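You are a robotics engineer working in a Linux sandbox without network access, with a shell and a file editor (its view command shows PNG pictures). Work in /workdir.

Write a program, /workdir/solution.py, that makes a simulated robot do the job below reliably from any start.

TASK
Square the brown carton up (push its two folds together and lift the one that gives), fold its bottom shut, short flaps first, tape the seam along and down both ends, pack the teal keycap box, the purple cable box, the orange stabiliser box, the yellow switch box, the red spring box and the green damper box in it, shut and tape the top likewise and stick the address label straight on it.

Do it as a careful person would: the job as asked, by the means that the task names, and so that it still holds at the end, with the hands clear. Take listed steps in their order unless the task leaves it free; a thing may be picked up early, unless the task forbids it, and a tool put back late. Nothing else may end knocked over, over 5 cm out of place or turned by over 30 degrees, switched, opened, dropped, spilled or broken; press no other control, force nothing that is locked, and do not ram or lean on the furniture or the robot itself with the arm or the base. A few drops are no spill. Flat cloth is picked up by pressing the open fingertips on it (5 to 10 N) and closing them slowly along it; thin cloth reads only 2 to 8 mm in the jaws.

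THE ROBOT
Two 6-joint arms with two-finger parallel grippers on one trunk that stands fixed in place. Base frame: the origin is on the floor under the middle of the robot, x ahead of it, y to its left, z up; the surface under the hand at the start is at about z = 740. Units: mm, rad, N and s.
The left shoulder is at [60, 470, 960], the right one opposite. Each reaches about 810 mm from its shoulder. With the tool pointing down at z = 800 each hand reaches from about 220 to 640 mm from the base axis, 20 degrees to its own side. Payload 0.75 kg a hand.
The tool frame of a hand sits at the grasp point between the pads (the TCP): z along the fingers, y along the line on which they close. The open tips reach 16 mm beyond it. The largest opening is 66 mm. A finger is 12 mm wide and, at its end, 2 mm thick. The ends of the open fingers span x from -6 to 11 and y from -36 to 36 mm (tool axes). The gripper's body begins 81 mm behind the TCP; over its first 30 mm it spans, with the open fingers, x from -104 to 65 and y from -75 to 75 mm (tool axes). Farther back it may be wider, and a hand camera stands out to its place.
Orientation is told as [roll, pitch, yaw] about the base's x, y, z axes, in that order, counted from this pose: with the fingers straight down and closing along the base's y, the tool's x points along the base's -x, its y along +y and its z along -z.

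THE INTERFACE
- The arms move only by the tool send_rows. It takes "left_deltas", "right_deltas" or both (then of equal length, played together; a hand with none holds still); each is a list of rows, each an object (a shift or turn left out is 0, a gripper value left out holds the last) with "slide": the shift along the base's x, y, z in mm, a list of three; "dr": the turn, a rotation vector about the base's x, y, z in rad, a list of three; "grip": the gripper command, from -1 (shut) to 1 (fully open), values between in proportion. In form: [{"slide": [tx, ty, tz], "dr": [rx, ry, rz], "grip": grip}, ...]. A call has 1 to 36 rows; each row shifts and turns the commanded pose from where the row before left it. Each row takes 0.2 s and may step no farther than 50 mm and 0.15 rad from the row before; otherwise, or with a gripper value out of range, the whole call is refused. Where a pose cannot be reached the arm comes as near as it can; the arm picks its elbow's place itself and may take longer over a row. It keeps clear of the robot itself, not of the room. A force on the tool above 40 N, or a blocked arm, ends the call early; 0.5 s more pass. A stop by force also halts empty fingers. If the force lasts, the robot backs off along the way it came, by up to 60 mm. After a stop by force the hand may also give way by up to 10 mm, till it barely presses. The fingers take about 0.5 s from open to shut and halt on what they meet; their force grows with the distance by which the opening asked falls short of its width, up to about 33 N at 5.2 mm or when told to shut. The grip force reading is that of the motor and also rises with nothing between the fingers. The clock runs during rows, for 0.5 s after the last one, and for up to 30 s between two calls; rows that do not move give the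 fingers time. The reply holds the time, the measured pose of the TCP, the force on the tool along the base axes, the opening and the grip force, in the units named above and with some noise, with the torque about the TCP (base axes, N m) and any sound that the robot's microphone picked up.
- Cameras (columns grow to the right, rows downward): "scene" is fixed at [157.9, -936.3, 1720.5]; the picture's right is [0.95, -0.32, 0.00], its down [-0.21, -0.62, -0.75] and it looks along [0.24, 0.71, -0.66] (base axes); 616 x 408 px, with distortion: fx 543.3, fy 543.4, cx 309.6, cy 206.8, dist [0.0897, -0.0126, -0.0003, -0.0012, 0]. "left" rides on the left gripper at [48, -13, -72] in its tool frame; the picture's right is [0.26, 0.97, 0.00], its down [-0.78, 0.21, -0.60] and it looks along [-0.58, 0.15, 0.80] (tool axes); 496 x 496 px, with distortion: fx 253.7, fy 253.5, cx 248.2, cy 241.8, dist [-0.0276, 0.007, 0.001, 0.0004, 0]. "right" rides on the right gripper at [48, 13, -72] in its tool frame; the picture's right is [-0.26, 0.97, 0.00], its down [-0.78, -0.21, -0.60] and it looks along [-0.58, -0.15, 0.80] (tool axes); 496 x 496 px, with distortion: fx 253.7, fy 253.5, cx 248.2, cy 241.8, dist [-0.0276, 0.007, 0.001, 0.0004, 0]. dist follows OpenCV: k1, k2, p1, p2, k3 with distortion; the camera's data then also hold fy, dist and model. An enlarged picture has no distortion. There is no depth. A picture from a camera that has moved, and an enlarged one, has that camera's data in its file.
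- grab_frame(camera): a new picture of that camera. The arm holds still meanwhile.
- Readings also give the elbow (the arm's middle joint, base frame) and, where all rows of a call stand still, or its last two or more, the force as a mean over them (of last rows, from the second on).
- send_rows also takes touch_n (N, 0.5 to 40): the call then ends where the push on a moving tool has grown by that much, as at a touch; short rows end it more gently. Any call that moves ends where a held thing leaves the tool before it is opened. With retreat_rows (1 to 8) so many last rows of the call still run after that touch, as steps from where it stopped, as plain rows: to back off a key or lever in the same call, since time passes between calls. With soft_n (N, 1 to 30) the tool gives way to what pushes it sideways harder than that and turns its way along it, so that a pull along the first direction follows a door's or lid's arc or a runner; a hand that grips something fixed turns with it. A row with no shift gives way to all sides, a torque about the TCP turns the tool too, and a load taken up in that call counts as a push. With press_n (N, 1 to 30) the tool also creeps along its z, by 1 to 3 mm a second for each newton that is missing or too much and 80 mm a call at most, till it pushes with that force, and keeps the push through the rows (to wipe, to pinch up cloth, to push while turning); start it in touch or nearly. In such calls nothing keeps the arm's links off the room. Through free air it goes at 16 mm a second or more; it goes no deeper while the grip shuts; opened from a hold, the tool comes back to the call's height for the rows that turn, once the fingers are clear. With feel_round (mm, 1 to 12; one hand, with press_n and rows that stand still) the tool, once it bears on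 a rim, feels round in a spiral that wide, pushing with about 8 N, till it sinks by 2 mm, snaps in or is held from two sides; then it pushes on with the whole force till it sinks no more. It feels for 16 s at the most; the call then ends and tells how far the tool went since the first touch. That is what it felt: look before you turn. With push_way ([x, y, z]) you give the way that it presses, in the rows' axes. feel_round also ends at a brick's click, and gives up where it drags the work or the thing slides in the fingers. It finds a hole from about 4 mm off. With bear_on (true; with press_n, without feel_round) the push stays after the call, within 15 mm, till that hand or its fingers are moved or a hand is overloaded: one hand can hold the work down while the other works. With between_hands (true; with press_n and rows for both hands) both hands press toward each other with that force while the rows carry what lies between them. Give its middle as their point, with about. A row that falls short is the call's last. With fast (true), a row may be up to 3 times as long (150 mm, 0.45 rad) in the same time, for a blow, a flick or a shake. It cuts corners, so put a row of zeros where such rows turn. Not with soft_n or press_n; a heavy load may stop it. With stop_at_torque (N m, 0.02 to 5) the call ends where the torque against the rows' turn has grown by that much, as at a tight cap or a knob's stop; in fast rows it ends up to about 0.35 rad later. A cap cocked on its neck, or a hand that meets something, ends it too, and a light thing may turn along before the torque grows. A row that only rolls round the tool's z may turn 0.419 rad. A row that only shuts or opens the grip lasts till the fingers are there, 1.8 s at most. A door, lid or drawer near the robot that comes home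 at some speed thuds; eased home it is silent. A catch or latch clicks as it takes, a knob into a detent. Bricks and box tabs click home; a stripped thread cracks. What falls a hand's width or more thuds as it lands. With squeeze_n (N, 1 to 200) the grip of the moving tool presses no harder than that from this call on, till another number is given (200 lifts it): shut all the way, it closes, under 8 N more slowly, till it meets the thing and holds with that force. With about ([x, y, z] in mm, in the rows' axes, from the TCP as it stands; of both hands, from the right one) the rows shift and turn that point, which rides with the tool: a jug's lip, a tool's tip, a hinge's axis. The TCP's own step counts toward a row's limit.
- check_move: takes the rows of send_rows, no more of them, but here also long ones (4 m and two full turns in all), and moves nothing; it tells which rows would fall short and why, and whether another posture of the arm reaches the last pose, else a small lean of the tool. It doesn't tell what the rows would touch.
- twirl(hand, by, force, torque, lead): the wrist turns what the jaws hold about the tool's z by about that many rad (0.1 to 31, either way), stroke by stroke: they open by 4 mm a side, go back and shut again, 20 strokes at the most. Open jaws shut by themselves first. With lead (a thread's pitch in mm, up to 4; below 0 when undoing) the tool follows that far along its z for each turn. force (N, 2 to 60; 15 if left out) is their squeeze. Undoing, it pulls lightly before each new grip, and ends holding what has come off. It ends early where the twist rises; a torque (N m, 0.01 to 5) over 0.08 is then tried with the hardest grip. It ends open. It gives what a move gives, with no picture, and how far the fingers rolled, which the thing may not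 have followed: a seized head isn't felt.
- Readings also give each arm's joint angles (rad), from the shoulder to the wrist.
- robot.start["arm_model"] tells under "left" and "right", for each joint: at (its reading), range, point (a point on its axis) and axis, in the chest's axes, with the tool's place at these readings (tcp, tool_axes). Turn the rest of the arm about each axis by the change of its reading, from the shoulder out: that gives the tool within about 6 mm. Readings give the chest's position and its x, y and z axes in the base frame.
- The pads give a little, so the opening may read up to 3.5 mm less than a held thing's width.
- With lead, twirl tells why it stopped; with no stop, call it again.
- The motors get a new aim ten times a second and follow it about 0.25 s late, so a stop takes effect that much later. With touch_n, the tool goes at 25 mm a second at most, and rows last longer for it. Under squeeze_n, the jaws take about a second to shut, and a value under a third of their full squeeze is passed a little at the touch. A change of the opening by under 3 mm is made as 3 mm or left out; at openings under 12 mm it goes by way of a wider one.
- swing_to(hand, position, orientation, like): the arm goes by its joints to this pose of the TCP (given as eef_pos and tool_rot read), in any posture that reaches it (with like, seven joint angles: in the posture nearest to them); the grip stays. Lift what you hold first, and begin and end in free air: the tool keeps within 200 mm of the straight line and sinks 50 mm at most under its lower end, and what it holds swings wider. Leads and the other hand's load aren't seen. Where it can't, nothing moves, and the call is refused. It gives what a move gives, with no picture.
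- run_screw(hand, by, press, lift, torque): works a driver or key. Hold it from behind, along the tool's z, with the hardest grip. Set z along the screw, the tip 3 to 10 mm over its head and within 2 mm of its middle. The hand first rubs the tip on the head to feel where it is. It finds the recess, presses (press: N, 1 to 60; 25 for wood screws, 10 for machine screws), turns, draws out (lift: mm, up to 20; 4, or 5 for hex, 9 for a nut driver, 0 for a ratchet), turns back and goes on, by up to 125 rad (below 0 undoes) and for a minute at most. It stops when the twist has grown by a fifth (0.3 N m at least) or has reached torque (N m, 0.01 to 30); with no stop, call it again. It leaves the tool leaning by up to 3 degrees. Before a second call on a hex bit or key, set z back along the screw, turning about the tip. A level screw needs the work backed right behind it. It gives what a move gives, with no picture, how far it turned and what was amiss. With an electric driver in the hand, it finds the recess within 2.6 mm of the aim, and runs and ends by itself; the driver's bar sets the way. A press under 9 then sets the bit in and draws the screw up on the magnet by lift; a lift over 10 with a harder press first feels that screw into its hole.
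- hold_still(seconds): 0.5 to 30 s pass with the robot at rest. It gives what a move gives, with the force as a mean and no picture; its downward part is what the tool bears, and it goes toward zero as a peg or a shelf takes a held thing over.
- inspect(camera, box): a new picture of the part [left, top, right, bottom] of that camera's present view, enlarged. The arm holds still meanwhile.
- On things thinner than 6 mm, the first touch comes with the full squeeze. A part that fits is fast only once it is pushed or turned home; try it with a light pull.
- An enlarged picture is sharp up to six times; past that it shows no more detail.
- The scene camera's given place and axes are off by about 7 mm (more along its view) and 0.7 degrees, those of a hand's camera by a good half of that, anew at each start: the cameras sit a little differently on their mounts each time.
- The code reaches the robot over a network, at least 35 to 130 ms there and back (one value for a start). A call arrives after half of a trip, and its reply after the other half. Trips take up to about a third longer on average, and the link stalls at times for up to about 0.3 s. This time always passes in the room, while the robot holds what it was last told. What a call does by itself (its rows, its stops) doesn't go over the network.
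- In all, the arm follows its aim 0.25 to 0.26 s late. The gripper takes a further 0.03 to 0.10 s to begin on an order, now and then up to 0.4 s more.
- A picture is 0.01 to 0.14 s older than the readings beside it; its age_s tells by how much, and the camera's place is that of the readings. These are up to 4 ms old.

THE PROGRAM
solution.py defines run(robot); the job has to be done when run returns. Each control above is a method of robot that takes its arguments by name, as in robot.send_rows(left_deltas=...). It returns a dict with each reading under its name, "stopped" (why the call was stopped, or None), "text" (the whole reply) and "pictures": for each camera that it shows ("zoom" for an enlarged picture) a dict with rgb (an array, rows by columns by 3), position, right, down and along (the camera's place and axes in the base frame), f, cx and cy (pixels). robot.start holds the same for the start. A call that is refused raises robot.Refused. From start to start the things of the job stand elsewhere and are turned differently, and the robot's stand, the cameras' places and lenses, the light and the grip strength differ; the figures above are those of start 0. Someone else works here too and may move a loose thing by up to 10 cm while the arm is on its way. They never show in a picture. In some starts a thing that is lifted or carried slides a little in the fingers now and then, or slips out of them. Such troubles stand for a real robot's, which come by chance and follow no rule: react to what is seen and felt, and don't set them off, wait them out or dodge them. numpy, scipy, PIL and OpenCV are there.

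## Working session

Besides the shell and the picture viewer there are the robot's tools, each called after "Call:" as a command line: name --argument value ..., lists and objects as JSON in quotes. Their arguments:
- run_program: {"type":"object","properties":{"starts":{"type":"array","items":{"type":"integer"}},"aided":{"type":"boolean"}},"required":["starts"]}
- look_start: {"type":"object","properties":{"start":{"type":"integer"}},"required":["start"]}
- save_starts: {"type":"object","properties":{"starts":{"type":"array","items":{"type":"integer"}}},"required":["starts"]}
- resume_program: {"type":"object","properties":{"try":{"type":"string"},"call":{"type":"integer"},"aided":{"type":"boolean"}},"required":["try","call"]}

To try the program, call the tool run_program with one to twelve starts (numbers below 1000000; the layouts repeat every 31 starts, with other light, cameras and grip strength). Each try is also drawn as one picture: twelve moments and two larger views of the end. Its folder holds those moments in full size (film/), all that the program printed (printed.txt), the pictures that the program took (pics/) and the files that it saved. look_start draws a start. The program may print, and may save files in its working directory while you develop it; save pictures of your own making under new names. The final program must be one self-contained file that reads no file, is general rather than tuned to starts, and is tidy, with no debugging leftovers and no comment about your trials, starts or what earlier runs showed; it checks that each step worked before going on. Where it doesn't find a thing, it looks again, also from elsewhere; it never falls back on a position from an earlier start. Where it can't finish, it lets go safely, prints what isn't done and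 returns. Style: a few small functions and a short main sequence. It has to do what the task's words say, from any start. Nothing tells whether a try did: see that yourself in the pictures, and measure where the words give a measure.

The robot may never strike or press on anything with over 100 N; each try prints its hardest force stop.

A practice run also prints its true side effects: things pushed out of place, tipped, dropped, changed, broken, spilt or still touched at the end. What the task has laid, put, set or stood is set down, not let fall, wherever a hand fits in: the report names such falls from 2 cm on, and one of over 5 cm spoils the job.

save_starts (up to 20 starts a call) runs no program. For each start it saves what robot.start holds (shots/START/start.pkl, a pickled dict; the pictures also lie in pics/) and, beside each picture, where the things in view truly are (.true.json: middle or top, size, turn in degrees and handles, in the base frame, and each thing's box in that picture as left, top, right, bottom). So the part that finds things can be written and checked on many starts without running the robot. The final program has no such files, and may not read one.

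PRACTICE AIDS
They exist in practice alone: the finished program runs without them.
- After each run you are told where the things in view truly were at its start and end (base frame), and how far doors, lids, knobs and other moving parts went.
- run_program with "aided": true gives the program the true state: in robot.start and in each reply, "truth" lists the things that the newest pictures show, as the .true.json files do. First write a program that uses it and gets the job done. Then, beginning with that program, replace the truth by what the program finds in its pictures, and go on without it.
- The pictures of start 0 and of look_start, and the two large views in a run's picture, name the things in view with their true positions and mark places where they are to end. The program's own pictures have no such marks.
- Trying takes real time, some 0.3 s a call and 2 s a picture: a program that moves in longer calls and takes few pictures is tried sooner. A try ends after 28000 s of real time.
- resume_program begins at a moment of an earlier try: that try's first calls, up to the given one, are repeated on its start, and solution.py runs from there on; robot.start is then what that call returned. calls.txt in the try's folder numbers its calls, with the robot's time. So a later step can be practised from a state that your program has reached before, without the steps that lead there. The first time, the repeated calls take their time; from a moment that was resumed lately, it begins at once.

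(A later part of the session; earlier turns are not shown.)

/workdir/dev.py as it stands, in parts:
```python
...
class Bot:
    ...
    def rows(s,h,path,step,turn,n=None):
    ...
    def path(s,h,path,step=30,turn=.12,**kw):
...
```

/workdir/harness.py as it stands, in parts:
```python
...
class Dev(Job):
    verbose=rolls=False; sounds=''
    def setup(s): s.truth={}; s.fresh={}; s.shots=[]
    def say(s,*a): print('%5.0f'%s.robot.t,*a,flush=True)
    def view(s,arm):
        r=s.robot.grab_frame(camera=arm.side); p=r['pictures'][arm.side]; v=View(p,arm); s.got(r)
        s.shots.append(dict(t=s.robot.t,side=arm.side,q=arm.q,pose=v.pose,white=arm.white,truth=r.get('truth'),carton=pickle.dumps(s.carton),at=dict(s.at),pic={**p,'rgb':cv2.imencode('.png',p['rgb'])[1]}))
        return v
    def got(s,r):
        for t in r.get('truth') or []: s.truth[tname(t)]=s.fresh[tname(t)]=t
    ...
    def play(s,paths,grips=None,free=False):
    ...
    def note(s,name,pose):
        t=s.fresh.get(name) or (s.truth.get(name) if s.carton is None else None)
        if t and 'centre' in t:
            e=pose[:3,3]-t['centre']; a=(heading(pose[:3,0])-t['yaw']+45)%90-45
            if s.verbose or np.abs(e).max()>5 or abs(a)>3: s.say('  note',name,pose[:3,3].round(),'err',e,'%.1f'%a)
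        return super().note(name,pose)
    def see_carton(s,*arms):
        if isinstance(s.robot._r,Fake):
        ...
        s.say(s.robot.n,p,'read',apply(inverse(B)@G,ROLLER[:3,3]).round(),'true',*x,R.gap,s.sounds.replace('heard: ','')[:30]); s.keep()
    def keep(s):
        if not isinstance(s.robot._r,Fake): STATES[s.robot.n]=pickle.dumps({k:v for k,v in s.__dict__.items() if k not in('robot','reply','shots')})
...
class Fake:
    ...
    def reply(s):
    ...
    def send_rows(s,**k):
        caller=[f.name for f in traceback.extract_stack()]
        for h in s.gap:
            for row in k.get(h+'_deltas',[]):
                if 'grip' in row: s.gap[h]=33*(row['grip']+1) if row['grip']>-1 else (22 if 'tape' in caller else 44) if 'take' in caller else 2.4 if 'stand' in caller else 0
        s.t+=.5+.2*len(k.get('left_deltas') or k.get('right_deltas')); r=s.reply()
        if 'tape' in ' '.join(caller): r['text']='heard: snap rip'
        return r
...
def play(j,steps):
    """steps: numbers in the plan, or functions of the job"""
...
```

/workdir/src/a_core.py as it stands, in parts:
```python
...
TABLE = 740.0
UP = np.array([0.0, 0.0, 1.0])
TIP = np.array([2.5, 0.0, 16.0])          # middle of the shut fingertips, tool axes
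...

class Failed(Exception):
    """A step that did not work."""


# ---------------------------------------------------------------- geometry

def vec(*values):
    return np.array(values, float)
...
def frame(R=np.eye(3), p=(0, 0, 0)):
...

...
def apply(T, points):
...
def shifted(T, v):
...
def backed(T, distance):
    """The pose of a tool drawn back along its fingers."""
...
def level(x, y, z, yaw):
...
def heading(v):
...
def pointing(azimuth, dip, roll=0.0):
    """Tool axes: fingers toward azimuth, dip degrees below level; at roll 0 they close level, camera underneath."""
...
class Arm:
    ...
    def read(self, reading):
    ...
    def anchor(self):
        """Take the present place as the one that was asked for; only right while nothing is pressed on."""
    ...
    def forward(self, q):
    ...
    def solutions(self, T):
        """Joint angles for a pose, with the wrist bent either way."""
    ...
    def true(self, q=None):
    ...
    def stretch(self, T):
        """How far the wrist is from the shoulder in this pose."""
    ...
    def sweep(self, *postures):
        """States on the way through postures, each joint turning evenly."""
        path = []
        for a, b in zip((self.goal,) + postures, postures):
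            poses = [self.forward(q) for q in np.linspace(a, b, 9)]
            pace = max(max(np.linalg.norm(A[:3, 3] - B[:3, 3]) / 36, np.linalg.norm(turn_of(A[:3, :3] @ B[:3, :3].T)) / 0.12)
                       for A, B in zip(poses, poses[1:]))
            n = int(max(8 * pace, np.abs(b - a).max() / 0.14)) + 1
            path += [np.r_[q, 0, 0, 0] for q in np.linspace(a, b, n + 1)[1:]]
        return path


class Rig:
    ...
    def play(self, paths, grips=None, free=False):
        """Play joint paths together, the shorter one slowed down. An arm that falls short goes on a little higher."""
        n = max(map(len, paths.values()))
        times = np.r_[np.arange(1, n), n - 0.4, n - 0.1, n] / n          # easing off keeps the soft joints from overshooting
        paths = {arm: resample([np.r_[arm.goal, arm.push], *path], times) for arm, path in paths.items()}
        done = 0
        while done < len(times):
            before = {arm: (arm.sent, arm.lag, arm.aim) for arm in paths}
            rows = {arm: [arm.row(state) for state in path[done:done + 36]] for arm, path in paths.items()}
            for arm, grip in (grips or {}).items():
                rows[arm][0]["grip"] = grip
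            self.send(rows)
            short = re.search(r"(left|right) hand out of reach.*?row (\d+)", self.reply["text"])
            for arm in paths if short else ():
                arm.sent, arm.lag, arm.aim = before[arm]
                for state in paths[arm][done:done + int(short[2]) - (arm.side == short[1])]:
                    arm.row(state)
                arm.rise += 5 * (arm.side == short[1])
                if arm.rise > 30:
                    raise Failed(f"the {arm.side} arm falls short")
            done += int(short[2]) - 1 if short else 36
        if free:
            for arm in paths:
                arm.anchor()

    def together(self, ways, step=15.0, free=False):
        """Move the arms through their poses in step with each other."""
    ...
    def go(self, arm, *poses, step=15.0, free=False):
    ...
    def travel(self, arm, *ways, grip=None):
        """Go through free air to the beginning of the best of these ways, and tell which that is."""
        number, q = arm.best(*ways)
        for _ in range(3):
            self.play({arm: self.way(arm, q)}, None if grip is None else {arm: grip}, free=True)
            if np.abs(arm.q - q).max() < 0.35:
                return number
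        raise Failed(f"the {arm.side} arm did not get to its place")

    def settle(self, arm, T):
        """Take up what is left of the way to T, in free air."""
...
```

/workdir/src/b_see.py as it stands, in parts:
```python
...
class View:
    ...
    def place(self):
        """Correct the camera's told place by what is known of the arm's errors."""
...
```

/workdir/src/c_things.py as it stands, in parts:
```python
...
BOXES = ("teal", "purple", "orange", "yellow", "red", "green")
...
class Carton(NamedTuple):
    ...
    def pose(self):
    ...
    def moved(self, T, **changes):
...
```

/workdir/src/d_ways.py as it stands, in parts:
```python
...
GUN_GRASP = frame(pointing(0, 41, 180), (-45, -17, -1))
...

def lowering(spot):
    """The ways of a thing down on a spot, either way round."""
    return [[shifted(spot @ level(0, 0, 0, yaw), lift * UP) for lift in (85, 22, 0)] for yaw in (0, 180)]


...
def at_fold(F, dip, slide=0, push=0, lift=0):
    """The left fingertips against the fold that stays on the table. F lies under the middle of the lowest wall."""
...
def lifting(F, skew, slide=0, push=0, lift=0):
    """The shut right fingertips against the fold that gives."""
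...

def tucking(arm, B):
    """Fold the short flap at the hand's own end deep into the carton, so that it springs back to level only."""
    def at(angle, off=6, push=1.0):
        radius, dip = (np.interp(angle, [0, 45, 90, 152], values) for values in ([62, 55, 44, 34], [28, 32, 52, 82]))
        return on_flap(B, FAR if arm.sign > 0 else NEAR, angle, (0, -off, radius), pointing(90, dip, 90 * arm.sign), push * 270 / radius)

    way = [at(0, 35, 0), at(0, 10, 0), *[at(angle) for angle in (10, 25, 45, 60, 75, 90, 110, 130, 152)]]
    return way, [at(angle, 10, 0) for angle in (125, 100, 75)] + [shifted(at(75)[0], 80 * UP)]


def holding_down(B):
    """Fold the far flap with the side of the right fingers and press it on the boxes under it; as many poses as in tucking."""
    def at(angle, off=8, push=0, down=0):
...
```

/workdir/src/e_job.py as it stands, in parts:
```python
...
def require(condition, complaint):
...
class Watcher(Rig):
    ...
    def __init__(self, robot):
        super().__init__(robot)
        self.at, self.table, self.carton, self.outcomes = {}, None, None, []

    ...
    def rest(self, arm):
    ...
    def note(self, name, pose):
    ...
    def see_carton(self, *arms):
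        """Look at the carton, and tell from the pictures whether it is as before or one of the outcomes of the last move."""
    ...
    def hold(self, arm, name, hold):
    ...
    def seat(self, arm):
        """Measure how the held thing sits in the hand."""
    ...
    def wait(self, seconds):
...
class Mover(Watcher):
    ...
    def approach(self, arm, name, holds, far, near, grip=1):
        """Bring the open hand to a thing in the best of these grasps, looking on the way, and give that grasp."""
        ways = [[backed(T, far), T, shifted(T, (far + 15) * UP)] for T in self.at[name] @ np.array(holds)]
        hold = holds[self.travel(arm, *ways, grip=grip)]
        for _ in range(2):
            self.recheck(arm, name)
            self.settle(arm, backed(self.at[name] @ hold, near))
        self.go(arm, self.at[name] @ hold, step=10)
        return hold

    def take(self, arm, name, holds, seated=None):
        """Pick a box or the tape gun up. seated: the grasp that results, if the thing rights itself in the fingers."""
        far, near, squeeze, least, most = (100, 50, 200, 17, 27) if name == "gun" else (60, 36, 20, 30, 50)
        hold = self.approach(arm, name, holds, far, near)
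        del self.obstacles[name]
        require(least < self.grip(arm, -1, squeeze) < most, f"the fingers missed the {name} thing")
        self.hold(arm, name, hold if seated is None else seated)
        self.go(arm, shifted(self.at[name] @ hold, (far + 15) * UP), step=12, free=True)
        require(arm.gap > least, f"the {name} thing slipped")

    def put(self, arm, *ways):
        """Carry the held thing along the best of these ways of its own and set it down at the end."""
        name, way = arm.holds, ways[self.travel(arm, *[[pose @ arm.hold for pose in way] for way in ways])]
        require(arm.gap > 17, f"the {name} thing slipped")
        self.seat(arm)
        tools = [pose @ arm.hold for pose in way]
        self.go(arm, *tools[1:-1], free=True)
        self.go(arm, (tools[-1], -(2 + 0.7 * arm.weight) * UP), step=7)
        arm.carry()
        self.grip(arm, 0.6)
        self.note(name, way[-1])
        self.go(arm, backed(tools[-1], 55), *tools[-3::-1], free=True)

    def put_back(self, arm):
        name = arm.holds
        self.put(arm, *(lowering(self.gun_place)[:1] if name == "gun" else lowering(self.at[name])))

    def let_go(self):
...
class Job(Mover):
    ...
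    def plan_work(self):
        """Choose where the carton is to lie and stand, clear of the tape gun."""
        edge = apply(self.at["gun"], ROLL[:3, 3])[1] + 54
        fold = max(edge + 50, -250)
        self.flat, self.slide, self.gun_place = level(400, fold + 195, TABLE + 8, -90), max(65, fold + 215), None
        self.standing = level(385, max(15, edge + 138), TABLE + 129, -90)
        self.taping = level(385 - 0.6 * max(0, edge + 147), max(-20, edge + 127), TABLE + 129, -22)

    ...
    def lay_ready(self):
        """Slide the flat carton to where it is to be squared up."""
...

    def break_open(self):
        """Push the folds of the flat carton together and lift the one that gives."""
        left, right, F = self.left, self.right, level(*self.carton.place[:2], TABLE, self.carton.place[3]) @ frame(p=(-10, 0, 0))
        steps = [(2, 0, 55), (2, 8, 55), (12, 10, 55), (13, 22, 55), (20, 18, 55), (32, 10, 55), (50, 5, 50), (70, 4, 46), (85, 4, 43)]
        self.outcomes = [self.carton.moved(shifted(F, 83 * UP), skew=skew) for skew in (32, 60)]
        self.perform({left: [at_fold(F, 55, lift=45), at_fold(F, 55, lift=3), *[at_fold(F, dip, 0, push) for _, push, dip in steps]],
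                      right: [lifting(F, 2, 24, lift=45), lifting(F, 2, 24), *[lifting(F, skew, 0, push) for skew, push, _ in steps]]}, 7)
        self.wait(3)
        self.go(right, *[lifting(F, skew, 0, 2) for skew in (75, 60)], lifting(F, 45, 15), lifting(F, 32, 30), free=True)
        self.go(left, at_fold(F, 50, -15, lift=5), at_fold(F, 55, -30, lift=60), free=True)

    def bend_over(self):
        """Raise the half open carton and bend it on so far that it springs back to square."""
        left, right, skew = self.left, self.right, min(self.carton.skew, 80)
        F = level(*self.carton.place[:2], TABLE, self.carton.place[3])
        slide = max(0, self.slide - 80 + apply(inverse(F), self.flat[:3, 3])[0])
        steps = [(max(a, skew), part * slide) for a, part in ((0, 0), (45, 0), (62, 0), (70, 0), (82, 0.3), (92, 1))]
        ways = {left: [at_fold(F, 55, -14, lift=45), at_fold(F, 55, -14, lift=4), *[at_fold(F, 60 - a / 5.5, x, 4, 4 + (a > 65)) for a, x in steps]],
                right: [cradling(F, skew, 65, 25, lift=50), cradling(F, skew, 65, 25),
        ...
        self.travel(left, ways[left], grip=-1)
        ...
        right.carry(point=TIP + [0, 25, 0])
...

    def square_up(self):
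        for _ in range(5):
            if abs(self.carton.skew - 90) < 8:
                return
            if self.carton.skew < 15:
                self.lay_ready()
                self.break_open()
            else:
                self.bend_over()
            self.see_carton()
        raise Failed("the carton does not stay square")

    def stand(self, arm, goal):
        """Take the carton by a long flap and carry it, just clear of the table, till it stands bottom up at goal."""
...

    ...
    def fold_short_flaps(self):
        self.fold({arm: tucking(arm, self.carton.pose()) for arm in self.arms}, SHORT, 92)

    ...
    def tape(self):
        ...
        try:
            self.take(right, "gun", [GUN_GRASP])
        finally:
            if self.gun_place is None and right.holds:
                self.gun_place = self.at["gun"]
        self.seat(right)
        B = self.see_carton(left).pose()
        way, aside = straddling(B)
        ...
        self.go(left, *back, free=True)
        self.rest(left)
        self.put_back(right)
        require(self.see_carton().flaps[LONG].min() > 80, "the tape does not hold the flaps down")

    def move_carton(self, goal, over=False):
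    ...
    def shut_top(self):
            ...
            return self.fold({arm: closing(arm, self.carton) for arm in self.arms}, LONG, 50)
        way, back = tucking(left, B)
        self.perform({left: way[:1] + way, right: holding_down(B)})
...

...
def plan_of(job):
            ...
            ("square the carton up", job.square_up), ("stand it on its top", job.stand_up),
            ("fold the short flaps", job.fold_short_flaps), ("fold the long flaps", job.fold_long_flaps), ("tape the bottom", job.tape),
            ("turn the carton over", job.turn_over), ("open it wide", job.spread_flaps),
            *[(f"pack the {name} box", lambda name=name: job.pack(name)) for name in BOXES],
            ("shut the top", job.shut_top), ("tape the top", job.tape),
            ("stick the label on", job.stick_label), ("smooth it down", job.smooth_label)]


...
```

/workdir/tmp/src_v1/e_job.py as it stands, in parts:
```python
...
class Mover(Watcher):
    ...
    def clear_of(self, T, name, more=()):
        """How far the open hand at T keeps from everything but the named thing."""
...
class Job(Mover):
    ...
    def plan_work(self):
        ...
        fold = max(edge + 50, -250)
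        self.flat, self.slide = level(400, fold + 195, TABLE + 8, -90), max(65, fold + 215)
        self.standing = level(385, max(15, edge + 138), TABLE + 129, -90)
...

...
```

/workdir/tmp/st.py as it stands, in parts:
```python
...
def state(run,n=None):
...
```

```bash
cd /workdir; sed -n '278,290p' runs/090_start1/calls.txt | cut -c1-250; python3 tmp/st.py 090_start1 279 280 281 282 2>&1 | head -30; cat tmp/st.py; ls runs/090_start1/pics | tail -8
```

```text
278 780.1 s send_rows
279 784.7 s send_rows
280 791.2 s send_rows
281 791.4 s grab_frame
282 793.7 s send_rows
283 795.2 s send_rows
284 796.7 s send_rows
285 796.8 s grab_frame
286 799.0 s send_rows
287 800.6 s send_rows
288 802.1 s send_rows
289 802.2 s grab_frame
290 804.4 s send_rows
279 l q [ 10. -30. 105.  -1.  75.   1.] elbow [ -35.  488. 1250.] wrist [ 250.  435. 1327.] tip [ 361.9  415.8 1142.7] z [0.49, -0.08, -0.87] F [ 6.1 -0.7  3.7] gap 0.0
279 r q [100.  30.  54. -54.  86.  20.] elbow [  24. -274. 1192.] wrist [ -30.   20. 1224.] tip [ 128.6   90.9 1104.3] z [0.77, 0.28, -0.58] F [ 1.4 -7.3 -5.9] gap 22.8
280 l q [ 10. -30. 105.  -1.  75.   1.] elbow [ -37.  488. 1250.] wrist [ 248.  435. 1327.] tip [ 360.5  416.  1143.4] z [0.49, -0.08, -0.87] F [ 4.1 -0.6  2.5] gap 0.0
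280 r q [  28.   17.  130. -142.   26.  -21.] elbow [ 188. -403. 1229.] wrist [ 332. -328.  977.] tip [ 496.6 -287.6  844.1] z [0.81, 0.13, -0.57] F [ 0.5  0.7 -0.7] gap 22.4
280 l q [ 10. -30. 105.  -1.  75.   1.] elbow [ -37.  488. 1250.] wrist [ 248.  435. 1327.] tip [ 360.5  416.  1143.4] z [0.49, -0.08, -0.87] F [ 4.1 -0.6  2.5] gap 0.0
280 r q [  28.   17.  130. -142.   26.  -21.] elbow [ 188. -403. 1229.] wrist [ 332. -328.  977.] tip [ 496.6 -287.6  844.1] z [0.81, 0.13, -0.57] F [ 0.5  0.7 -0.7] gap 22.4
282 l q [ 10. -30. 105.  -1.  75.   1.] elbow [ -37.  488. 1250.] wrist [ 248.  435. 1326.] tip [ 360.3  416.1 1142.6] z [0.49, -0.08, -0.87] F [ 4.2 -0.9  2.1] gap 0.0
282 r q [  27.   30.  132. -160.   41.   -6.] elbow [ 239. -378. 1190.] wrist [ 322. -335.  905.] tip [ 489.8 -285.8  779.5] z [0.83, 0.18, -0.53] F [1.2 0.7 0.9] gap 22.4
from ld import *
def state(run,n=None):
    S=pickle.load(open(f'/workdir/runs/{run}/states.pkl','rb')); n=max(S) if n is None else max(k for k in S if k<=n); j=Dev.__new__(Dev); j.__dict__.update(pickle.loads(S[n])); j.n=n; return j
if __name__=='__main__':
  for n in sys.argv[2:]:
    j=state(sys.argv[1],int(n))
    for a in j.arms:
        _,p,T=a.chain(a.q); print(j.n,a.side[0],'q',np.degrees(a.q).round(),'elbow',p[2].round(),'wrist',p[3].round(),'tip',apply(a.true(),TIP).round(1),'z',T[:3,2].round(2).tolist(),'F',a.force,'gap',a.gap)
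344_right.json
344_right.png
348_right.json
348_right.png
352_right.json
352_right.png
356_right.json
356_right.png
```

View /workdir/runs/090_start1/film.png

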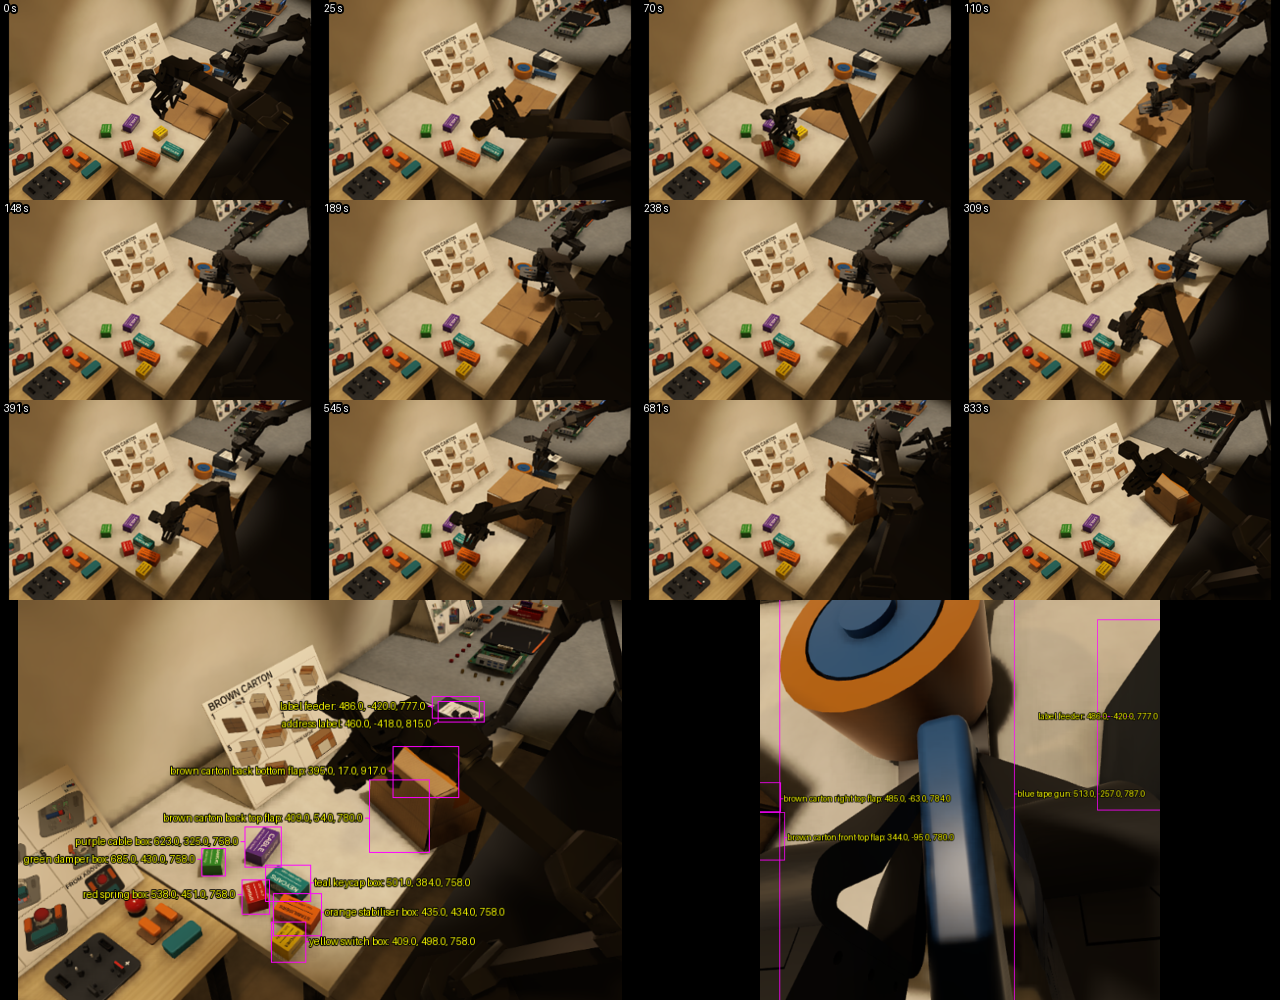

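```bash
cd /workdir; cat tmp/s1.py | head -30; cat > tmp/s2.py <<'EOF'
import sys; sys.path.insert(0,'/workdir'); sys.path.insert(0,'/workdir/tmp')
from st import *
j=state('090_start8',290)
B=j.carton.pose()
way,back=tucking(j.left,B)
for T in way:
    print([np.degrees(q).round() for q in j.left.solutions(T[0])], round(j.left.stretch(T[0])))
print(np.degrees(j.left.offsets))
for T in holding_down(B):
    T=T[0] if isinstance(T,tuple) else T
    print([np.degrees(q).round() for q in j.right.solutions(T)], round(j.right.stretch(T)))
EOF
cd tmp; python3 s2.py
```

```text
import sys; sys.path.insert(0,'/workdir')
from harness import *
import tools
r=tools.load(0); L,R=Arm('left',r),Arm('right',r)
def ev(a,way):
    way=[p[0] if isinstance(p,tuple) else p for p in way]; out=[]
    for q in a.postures(way[0]):
        try: P=np.array([q]+[s[:6] for s in a.line(way,25,np.r_[q,0,0,0])])
        except Failed: continue
        out.append((int(np.degrees(np.minimum(P-LIMITS[:,0],LIMITS[:,1]-P).min())),int(np.degrees(np.abs(np.diff(P,axis=0)).max())),int(max(a.stretch(a.true(p)) for p in P)),int(min(min(np.maximum(a.outline(p)[:,0]-x,a.outline(p)[:,2]-z).min() for x,z in SHELF) for p in P))))
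    return out
if __name__=='__main__':
  def swing(place,tilt0,goal):
    start,poses=level(*place),[]
    for t in np.linspace(0,1,9):
        tilt,T=tilt0*(1-t),blend(start,goal,t); T[2,3]=TABLE+12+129*np.cos(np.radians(tilt))+83*np.sin(np.radians(tilt)); poses.append(T@frame(about([1,0,0],tilt)))
    return poses+[goal]
  for dip in (45,50,60,70,80):
    for roll in (0,180):
        P=lambda a,B: B@frame(pointing(90+90*a.sign,dip,roll),(35*a.sign,81.5,113))
        print(dip,roll,[ev(R,[backed(P(R,level(400,y,823,-90)@frame(about([1,0,0],90))),70)]+[P(R,B) for B in swing((400,y,823,-90),90,level(385,ys,869,-90))]) for y,ys in ((-55,15),(-50,36))],
          [ev(L,[backed(P(L,level(385,ys,869,-90)),70)]+[P(L,B) for B in swing((385,ys,869,-90),0,level(*tp,869,-22))]) for ys,tp in ((15,(385,-20)),(36,(358,25)))])
[array([  92.,   18.,  122.,  -80.,   61., -135.]), array([ 92.,  18., 122., 100., -61.,  45.])] 342
[array([  88.,   19.,  121.,  -83.,   59., -137.]), array([ 88.,  19., 121.,  97., -59.,  43.])] 348
[array([  86.,   19.,  120.,  -83.,   56., -138.]), array([ 86.,  19., 120.,  97., -56.,  42.])] 353
[array([  83.,   20.,  118.,  -83.,   54., -140.]), array([ 83.,  20., 118.,  97., -54.,  40.])] 359
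[array([  81.,   22.,  117.,  -84.,   51., -141.]), array([ 81.,  22., 117.,  96., -51.,  39.])] 366
[array([  78.,   22.,  114.,  -76.,   45., -149.]), array([ 78.,  22., 114., 104., -45.,  31.])] 376
[array([  75.,   22.,  112.,  -67.,   41., -159.]), array([ 75.,  22., 112., 113., -41.,  21.])] 386
[array([  73.,   23.,  110.,  -56.,   39., -170.]), array([ 73.,  23., 110., 124., -39.,  10.])] 396
[array([ 69.,  25., 106., -38.,  39., 172.]), array([ 69.,  25., 106., 142., -39.,  -8.])] 412
[array([ 67.,  26., 101., -22.,  42., 156.]), array([ 67.,  26., 101., 158., -42., -24.])] 428
[array([ 64.,  29.,  97.,  -8.,  49., 144.]), array([ 64.,  29.,  97., 172., -49., -36.])] 445
[ 0.45  0.04  0.13 -2.71  0.64 -2.04]
[array([ 40.,  46.,  43.,  20.,  65., 141.]), array([  40.,   46.,   43., -160.,  -65.,  -39.])] 583
[array([ 40.,  47.,  51.,  21.,  57., 137.]), array([  40.,   47.,   51., -159.,  -57.,  -43.])] 570
[array([ 42.,  44.,  57.,  21.,  53., 138.]), array([  42.,   44.,   57., -159.,  -53.,  -42.])] 558
[array([ 44.,  42.,  62.,  20.,  52., 140.]), array([  44.,   42.,   62., -160.,  -52.,  -40.])] 548
[array([ 45.,  40.,  65.,  18.,  51., 141.]), array([  45.,   40.,   65., -162.,  -51.,  -39.])] 541
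[array([ 46.,  40.,  67.,  17.,  50., 143.]), array([  46.,   40.,   67., -163.,  -50.,  -37.])] 535
[array([ 47.,  40.,  67.,  14.,  52., 146.]), array([  47.,   40.,   67., -166.,  -52.,  -34.])] 535
[array([ 48.,  41.,  67.,  12.,  54., 148.]), array([  48.,   41.,   67., -168.,  -54.,  -32.])] 536
[array([ 49.,  43.,  65.,   9.,  56., 150.]), array([  49.,   43.,   65., -171.,  -56.,  -30.])] 539
[array([ 49.,  44.,  65.,   8.,  57., 150.]), array([  49.,   44.,   65., -172.,  -57.,  -30.])] 541
[array([ 49.,  44.,  65.,   8.,  57., 150.]), array([  49.,   44.,   65., -172.,  -57.,  -30.])] 541
[array([ 49.,  44.,  65.,   8.,  57., 150.]), array([  49.,   44.,   65., -172.,  -57.,  -30.])] 541
```

```bash
cd /workdir; python3 - <<'EOF'
s=open('src/a_core.py').read()
s=s.replace('''class Failed(Exception):
    """A step that did not work."""
''','''class Failed(Exception):
    """A step that did not work."""


class Short(Failed):
    """An arm that could not follow its rows."""
''')
old=s[s.index("        path = []\n        for a, b in zip((self.goal,)"):s.index("            poses = [self.forward(q) for q in np.linspace(a, b, 9)]")]
new='''        path, knots = [], [self.goal]
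        for b in postures:
            a = knots[-1]
            if a[4] * b[4] < 0:          # the other joints wait while the wrist passes through straight
                straight = a + a[4] / (a[4] - b[4]) * (b - a)
                knots += [np.r_[straight[:4], np.clip(q[4], -0.3, 0.3), straight[5]] for q in (a, b)]
            knots.append(b)
        for a, b in zip(knots, knots[1:]):
'''
s=s.replace(old,new)
s=s.replace('''                arm.rise += 5 * (arm.side == short[1])
                if arm.rise > 30:
                    raise Failed(f"the {arm.side} arm falls short")
''','''                arm.rise += 5 * (arm.side == short[1])
            if short and max(arm.rise for arm in paths) > 30 * ("robot's body" in self.reply["text"]):
                for arm in paths:
                    arm.anchor()
                raise Short(f"the {short[1]} arm falls short")
''')
s=s.replace("An arm that falls short goes on a little higher.","An arm that meets the trunk goes on a little higher.")
s=s.replace('''            self.play({arm: self.way(arm, q)}, None if grip is None else {arm: grip}, free=True)
            if np.abs(arm.q - q).max() < 0.35:
                return number
''','''            with suppress(Short):
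                self.play({arm: self.way(arm, q)}, None if grip is None else {arm: grip}, free=True)
            if np.abs(arm.q - q).max() < 0.35:
                return number
''')
open('src/a_core.py','w').write(s)

s=open('src/d_ways.py').read()
s=s.replace("def tucking(arm, B):","def tucking(arm, B, roll):").replace("pointing(90, dip, 90 * arm.sign), push * 270 / radius)","pointing(90, dip, roll), push * 270 / radius)")
s=s.replace('''def lowering(spot):''','''def clear_of(name, T, distance):
    """The pose of a hand on its way to the grasp T, or from it."""
    return shifted(T, distance * UP) if name == "gun" else backed(T, distance)


def lowering(spot):''')
open('src/d_ways.py','w').write(s)

s=open('src/e_job.py').read()
s=s.replace("ways = [[backed(T, far), T,","ways = [[clear_of(name, T, far), T,").replace("self.settle(arm, backed(self.at[name] @ hold, near))","self.settle(arm, clear_of(name, self.at[name] @ hold, near))")
s=s.replace('''        self.seat(arm)
        tools = [pose''','''        if name in BOXES:
            self.seat(arm)
        tools = [pose''').replace("self.go(arm, backed(tools[-1], 55), *tools[-3::-1], free=True)","self.go(arm, clear_of(name, tools[-1], 55), *tools[-3::-1], free=True)")
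s=s.replace('''        name = arm.holds
        self.put(arm, *(lowering(self.gun_place)[:1] if name == "gun" else lowering(self.at[name])))
''','''        if arm.holds in BOXES:
            return self.put(arm, *lowering(self.at[arm.holds]))
        self.hold(arm, "gun", GUN_GRASP)          # if its head has sunk in the fingers, the table lifts it again
        self.put(arm, lowering(self.gun_place)[0])
''')
s=s.replace("tucking(arm, self.carton.pose()) for","tucking(arm, self.carton.pose(), 90 * arm.sign) for").replace("tucking(left, B)","tucking(left, B, 90)")
old=s[s.index("    def break_open(self):"):s.index("    def bend_over(self):")]
new='''    def feel_table(self, arm, T):
        """Set the shut fingertips on the table at T, and tell by how much it lies higher than thought."""
        self.go(arm, shifted(T, 12 * UP), (T, -9 * UP), step=7)
        return apply(arm.true(), TIP + [[x, y, 0] for x in (-8.5, 8.5) for y in (-2, 2)])[:, 2].min() - TABLE

    def break_open(self):
        """Push the folds of the flat carton together and lift the one that gives."""
        left, right, F = self.left, self.right, level(*self.carton.place[:2], TABLE, self.carton.place[3]) @ frame(p=(-10, 0, 0))
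        steps = [(2, 0, 55), (2, 8, 55), (12, 10, 55), (13, 22, 55), (20, 18, 55), (32, 10, 55), (50, 5, 50), (70, 4, 46), (85, 4, 43)]
        self.outcomes = [self.carton.moved(shifted(F, 83 * UP), skew=skew) for skew in (32, 60)]
        self.travel(left, [at_fold(F, 55, lift=45), at_fold(F, 55), at_fold(F, 43)], grip=-1)
        self.travel(right, [lifting(F, 2, 24, lift=45), lifting(F, 2, 24), lifting(F, 85)], grip=-1)
        L, R = shifted(F, self.feel_table(left, at_fold(F, 55)[0]) * UP), shifted(F, self.feel_table(right, lifting(F, 2, 24)[0]) * UP)
        self.together({left: [at_fold(L, 55), *[at_fold(L, dip, 0, push) for _, push, dip in steps]],
                       right: [lifting(R, 2, 24), *[lifting(R, skew, 0, push) for skew, push, _ in steps]]}, 7)
        self.wait(3)
        self.go(right, *[lifting(R, skew, 0, 2) for skew in (75, 60)], lifting(R, 45, 15), lifting(R, 32, 30), free=True)
        self.go(left, at_fold(L, 50, -15, lift=5), at_fold(L, 55, -30, lift=60), free=True)

'''
s=s.replace(old,new)
old=s[s.index("    def square_up(self):"):s.index("    def stand(self, arm, goal):")]
new='''    def square_up(self):
        if self.carton.skew < 15:
            self.lay_ready()
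            self.break_open()
            require(self.see_carton().skew > 15, "the fold did not lift")
        if abs(self.carton.skew - 90) > 8:
            self.bend_over()
            require(abs(self.see_carton().skew - 90) <= 8, "the carton does not stay square")

'''
s=s.replace(old,new)
open('src/e_job.py','w').write(s)
s=open('harness.py').read()
s=s.replace("    def keep(s):","""    def feel_table(s,arm,T):
        z=super().feel_table(arm,T); s.say('  feel',arm.side,'%.1f'%z); return z
    def keep(s):""")
s=s.replace("""        if t and 'centre' in t:
            e=pose[:3,3]-t['centre']; a=(heading(pose[:3,0])-t['yaw']+45)%90-45
            if s.verbose or np.abs(e).max()>5 or abs(a)>3: s.say(""","""        if t and 'centre' in t:
            e=pose[:3,3]-t['centre']; a=(heading(pose[:3,0])-t['yaw']+45)%90-45
            if s.carton is None: s.bias=e*[1,1,0] if name=='teal' else s.bias
            e=e-s.bias
            if s.verbose or np.abs(e).max()>5 or abs(a)>3: s.say(""")
s=s.replace("verbose=rolls=False; sounds=''","verbose=rolls=False; sounds=''; bias=np.zeros(3)")
open('harness.py','w').write(s)
EOF
python3 harness.py 8,18 | cut -c1-150; tail -3 runs/090_start1/printed.txt | cut -c1-100
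```

```text
--- start 8
   88   feel left -0.1
      ! break_open:281>feel_table:271 {'rthings': 2}
   91   feel right 1.6
      ! square_up:313>break_open:282 {'rthings': 0}
      ! square_up:316>bend_over:302 {'lcarton': 3}
      ! square_up:316>bend_over:304 {'lcarton': 3}
      ! stand_up:339>stand:331 {'rjump': 3}
      ! fold:347>perform:118 {'lcarton': 3, 'rcarton': 3}
      ! fold_short_flaps:353>fold:349 {'lcarton': 3, 'rcarton': 3}
      ! take:140>approach:134 {'rshelf': -5}
      ! tape:389>take:144 {'rshelf': -5}
      ! put_back:165>put:154 {'rshelf': 2}
      ! put_back:165>put:155 {'rshelf': -5}
      ! put_back:165>put:159 {'rshelf': -5}
      ! turn_over:433>move_carton:426 {'rlimit': 9}
      ! turn_over:433>move_carton:427 {'rlimit': 5, 'rshelf': 0, 'rthings': 8}
      ! take:140>approach:134 {'lshelf': 10}
      ! pack:448>put:155 {'lcarton': 9}
      ! pack:448>put:159 {'lcarton': 9}
      ! pack:448>put:155 {'lcarton': 9}
      ! pack:448>put:159 {'lcarton': 9}
      ! pack:448>put:154 {'lcarton': 10}
      ! pack:448>put:155 {'lcarton': 10}
      ! pack:448>put:159 {'lcarton': 10}
      ! shut_top:456>perform:118 {'lcarton': 3, 'rcarton': 9}
      ! attempt:518>shut_top:458 {'lcarton': 3}
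      ! shut_top:462>perform:118 {'lcarton': 3}
      ! shut_top:466>perform:118 {'rcarton': 3}
      ! attempt:518>shut_top:468 {'lcarton': 4, 'rcarton': 4}
      ! take:140>approach:134 {'rshelf': -5}
      ! tape:389>take:144 {'rshelf': -5}
      ! attempt:518>tape:398 {'lshelf': 11}
      ! attempt:518>tape:406 {'lshelf': 11}
      ! tape:413>roll:364 {'rshelfload': -4}
      ! cut_tape:378>roll:364 {'rshelfload': -7}
      ! cut_tape:380>roll:364 {'rshelfload': -7}
      ! put_back:165>put:154 {'rshelf': 2}
      ! put_back:165>put:155 {'rshelf': -5}
      ! put_back:165>put:159 {'rshelf': -5}
  901 END
--- start 18
      ! carry:202>take:144 {'lshelfload': 5}
      ! take:140>approach:134 {'rlimit': 9}
      ! carry:202>take:144 {'rlimit': 9}
  131   feel left -0.1
      ! break_open:281>feel_table:271 {'rthings': -2}
  133   feel right 1.6
      ! square_up:313>break_open:282 {'rthings': -2}
      ! stand_up:339>stand:331 {'rjump': 5}
      ! fold:347>perform:118 {'lcarton': 3, 'rcarton': 3}
      ! fold_short_flaps:353>fold:349 {'lcarton': 3, 'rcarton': 3}
      ! take:140>approach:130 {'rlimit': 11}
      ! take:140>approach:133 {'rlimit': 6}
      ! take:140>approach:133 {'rlimit': 6}
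      ! take:140>approach:134 {'rlimit': 5, 'rshelf': -5}
      ! tape:389>take:144 {'rlimit': 5, 'rshelf': -5}
      ! put_back:165>put:149 {'rlimit': 9}
      ! put_back:165>put:154 {'rlimit': 5, 'rshelf': 2}
      ! put_back:165>put:155 {'rlimit': 5, 'rshelf': -5}
      ! put_back:165>put:159 {'rlimit': 5, 'rshelf': -5}
      ! tape:418>look:31 {'rlimit': 9}
      ! turn_over:433>move_carton:427 {'rlimit': 7, 'rshelf': 10}
      ! pack:448>put:155 {'lcarton': 9}
      ! pack:448>put:159 {'lcarton': 9}
      ! pack:448>put:155 {'lcarton': 9}
      ! pack:448>put:159 {'lcarton': 9}
      ! take:140>approach:134 {'lshelf': 10}
      ! pack:448>put:154 {'lcarton': 10}
      ! pack:448>put:155 {'lcarton': 10}
      ! pack:448>put:159 {'lcarton': 10}
      ! shut_top:456>perform:118 {'lcarton': 3, 'rcarton': 9}
      ! attempt:518>shut_top:458 {'lcarton': 3}
      ! shut_top:462>perform:118 {'lcarton': 3}
      ! shut_top:466>perform:118 {'rcarton': 3}
      ! attempt:518>shut_top:468 {'lcarton': 4, 'rcarton': 4}
      ! take:140>approach:130 {'rlimit': 11}
      ! take:140>approach:133 {'rlimit': 6}
      ! take:140>approach:133 {'rlimit': 6}
      ! take:140>approach:134 {'rlimit': 5, 'rshelf': -5}
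      ! tape:389>take:144 {'rlimit': 5, 'rshelf': -5}
      ! attempt:518>tape:398 {'lshelf': 11}
      ! attempt:518>tape:406 {'lshelf': 11}
      ! tape:413>roll:364 {'rshelfload': -4}
      ! cut_tape:378>roll:364 {'rshelfload': -7}
      ! cut_tape:380>roll:364 {'rshelfload': -7}
      ! put_back:165>put:149 {'rlimit': 9}
      ! put_back:165>put:154 {'rlimit': 5, 'rshelf': 2}
      ! put_back:165>put:155 {'rlimit': 5, 'rshelf': -5}
      ! put_back:165>put:159 {'rlimit': 5, 'rshelf': -5}
      ! tape:418>look:31 {'rlimit': 9}
  968 END
Mishap: stopped in row 5 (right hand): the force on the tool passed its limit at 40 N (the readings 
  828 GAVE UP tape the bottom
  833    >> 311 stopped in row 5 (right hand): the force on the tool passed its limit at 40 N (the r
```

```bash
cd /workdir; python3 - <<'EOF'
s=open('src/e_job.py').read()
s=s.replace("self.at, self.table, self.carton, self.outcomes = {}, None, None, []","self.at, self.homes, self.table, self.carton, self.outcomes = {}, {}, None, None, []")
s=s.replace('''        self.hold(arm, name, hold if seated is None else seated)
''','''        self.hold(arm, name, hold if seated is None else seated)
        self.homes.setdefault(name, self.at[name])
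''')
s=s.replace('''        self.note(name, way[-1])
''','''        self.note(name, way[-1])
        del self.homes[name]
''')
s=s.replace("lowering(self.gun_place)[0]",'lowering(self.homes["gun"])[0]')
s=s.replace("self.flat, self.slide, self.gun_place = level(400, fold + 195, TABLE + 8, -90), max(65, fold + 215), None","self.flat, self.slide = level(400, fold + 195, TABLE + 8, -90), max(65, fold + 215)")
s=s.replace('''        try:
            self.take(right, "gun", [GUN_GRASP])
        finally:
            if self.gun_place is None and right.holds:
                self.gun_place = self.at["gun"]
''','''        self.take(right, "gun", [GUN_GRASP])
''')
s=s.replace('''        self.rest(left)
        self.put_back(right)
        require(self.see_carton().flaps[LONG].min() > 80, "the tape does not hold the flaps down")
''','''        require(self.see_carton(left).flaps[LONG].min() > 80, "the tape does not hold the flaps down")
        self.rest(left)

    def return_gun(self):
        if "gun" in self.homes:
            if not self.right.holds:
                self.take(self.right, "gun", [GUN_GRASP])
            self.put_back(self.right)
''')
s=s.replace('''("fold the long flaps", job.fold_long_flaps), ("tape the bottom", job.tape),
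            ("turn''','''("fold the long flaps", job.fold_long_flaps),
            ("tape the bottom", job.tape), ("put the tape gun back", job.return_gun),
            ("turn''').replace('''("tape the top", job.tape),
''','''("tape the top", job.tape), ("put the tape gun back", job.return_gun),
''')
open('src/e_job.py','w').write(s)
s=open('harness.py').read()
s=s.replace("(22 if 'tape' in caller else 44)","(22 if 'tape' in caller else 44)")
open('harness.py','w').write(s)
EOF
python3 harness.py 11,25 | grep -E "start|END|MISH|CRASH"; (for i in $(seq 1 6); do sleep 100; top -bn1 | head -12 | tail -7; done > tmp/top.txt 2>&1 &)
```

```text
--- start 11
  863 END
--- start 25
  996 END
```

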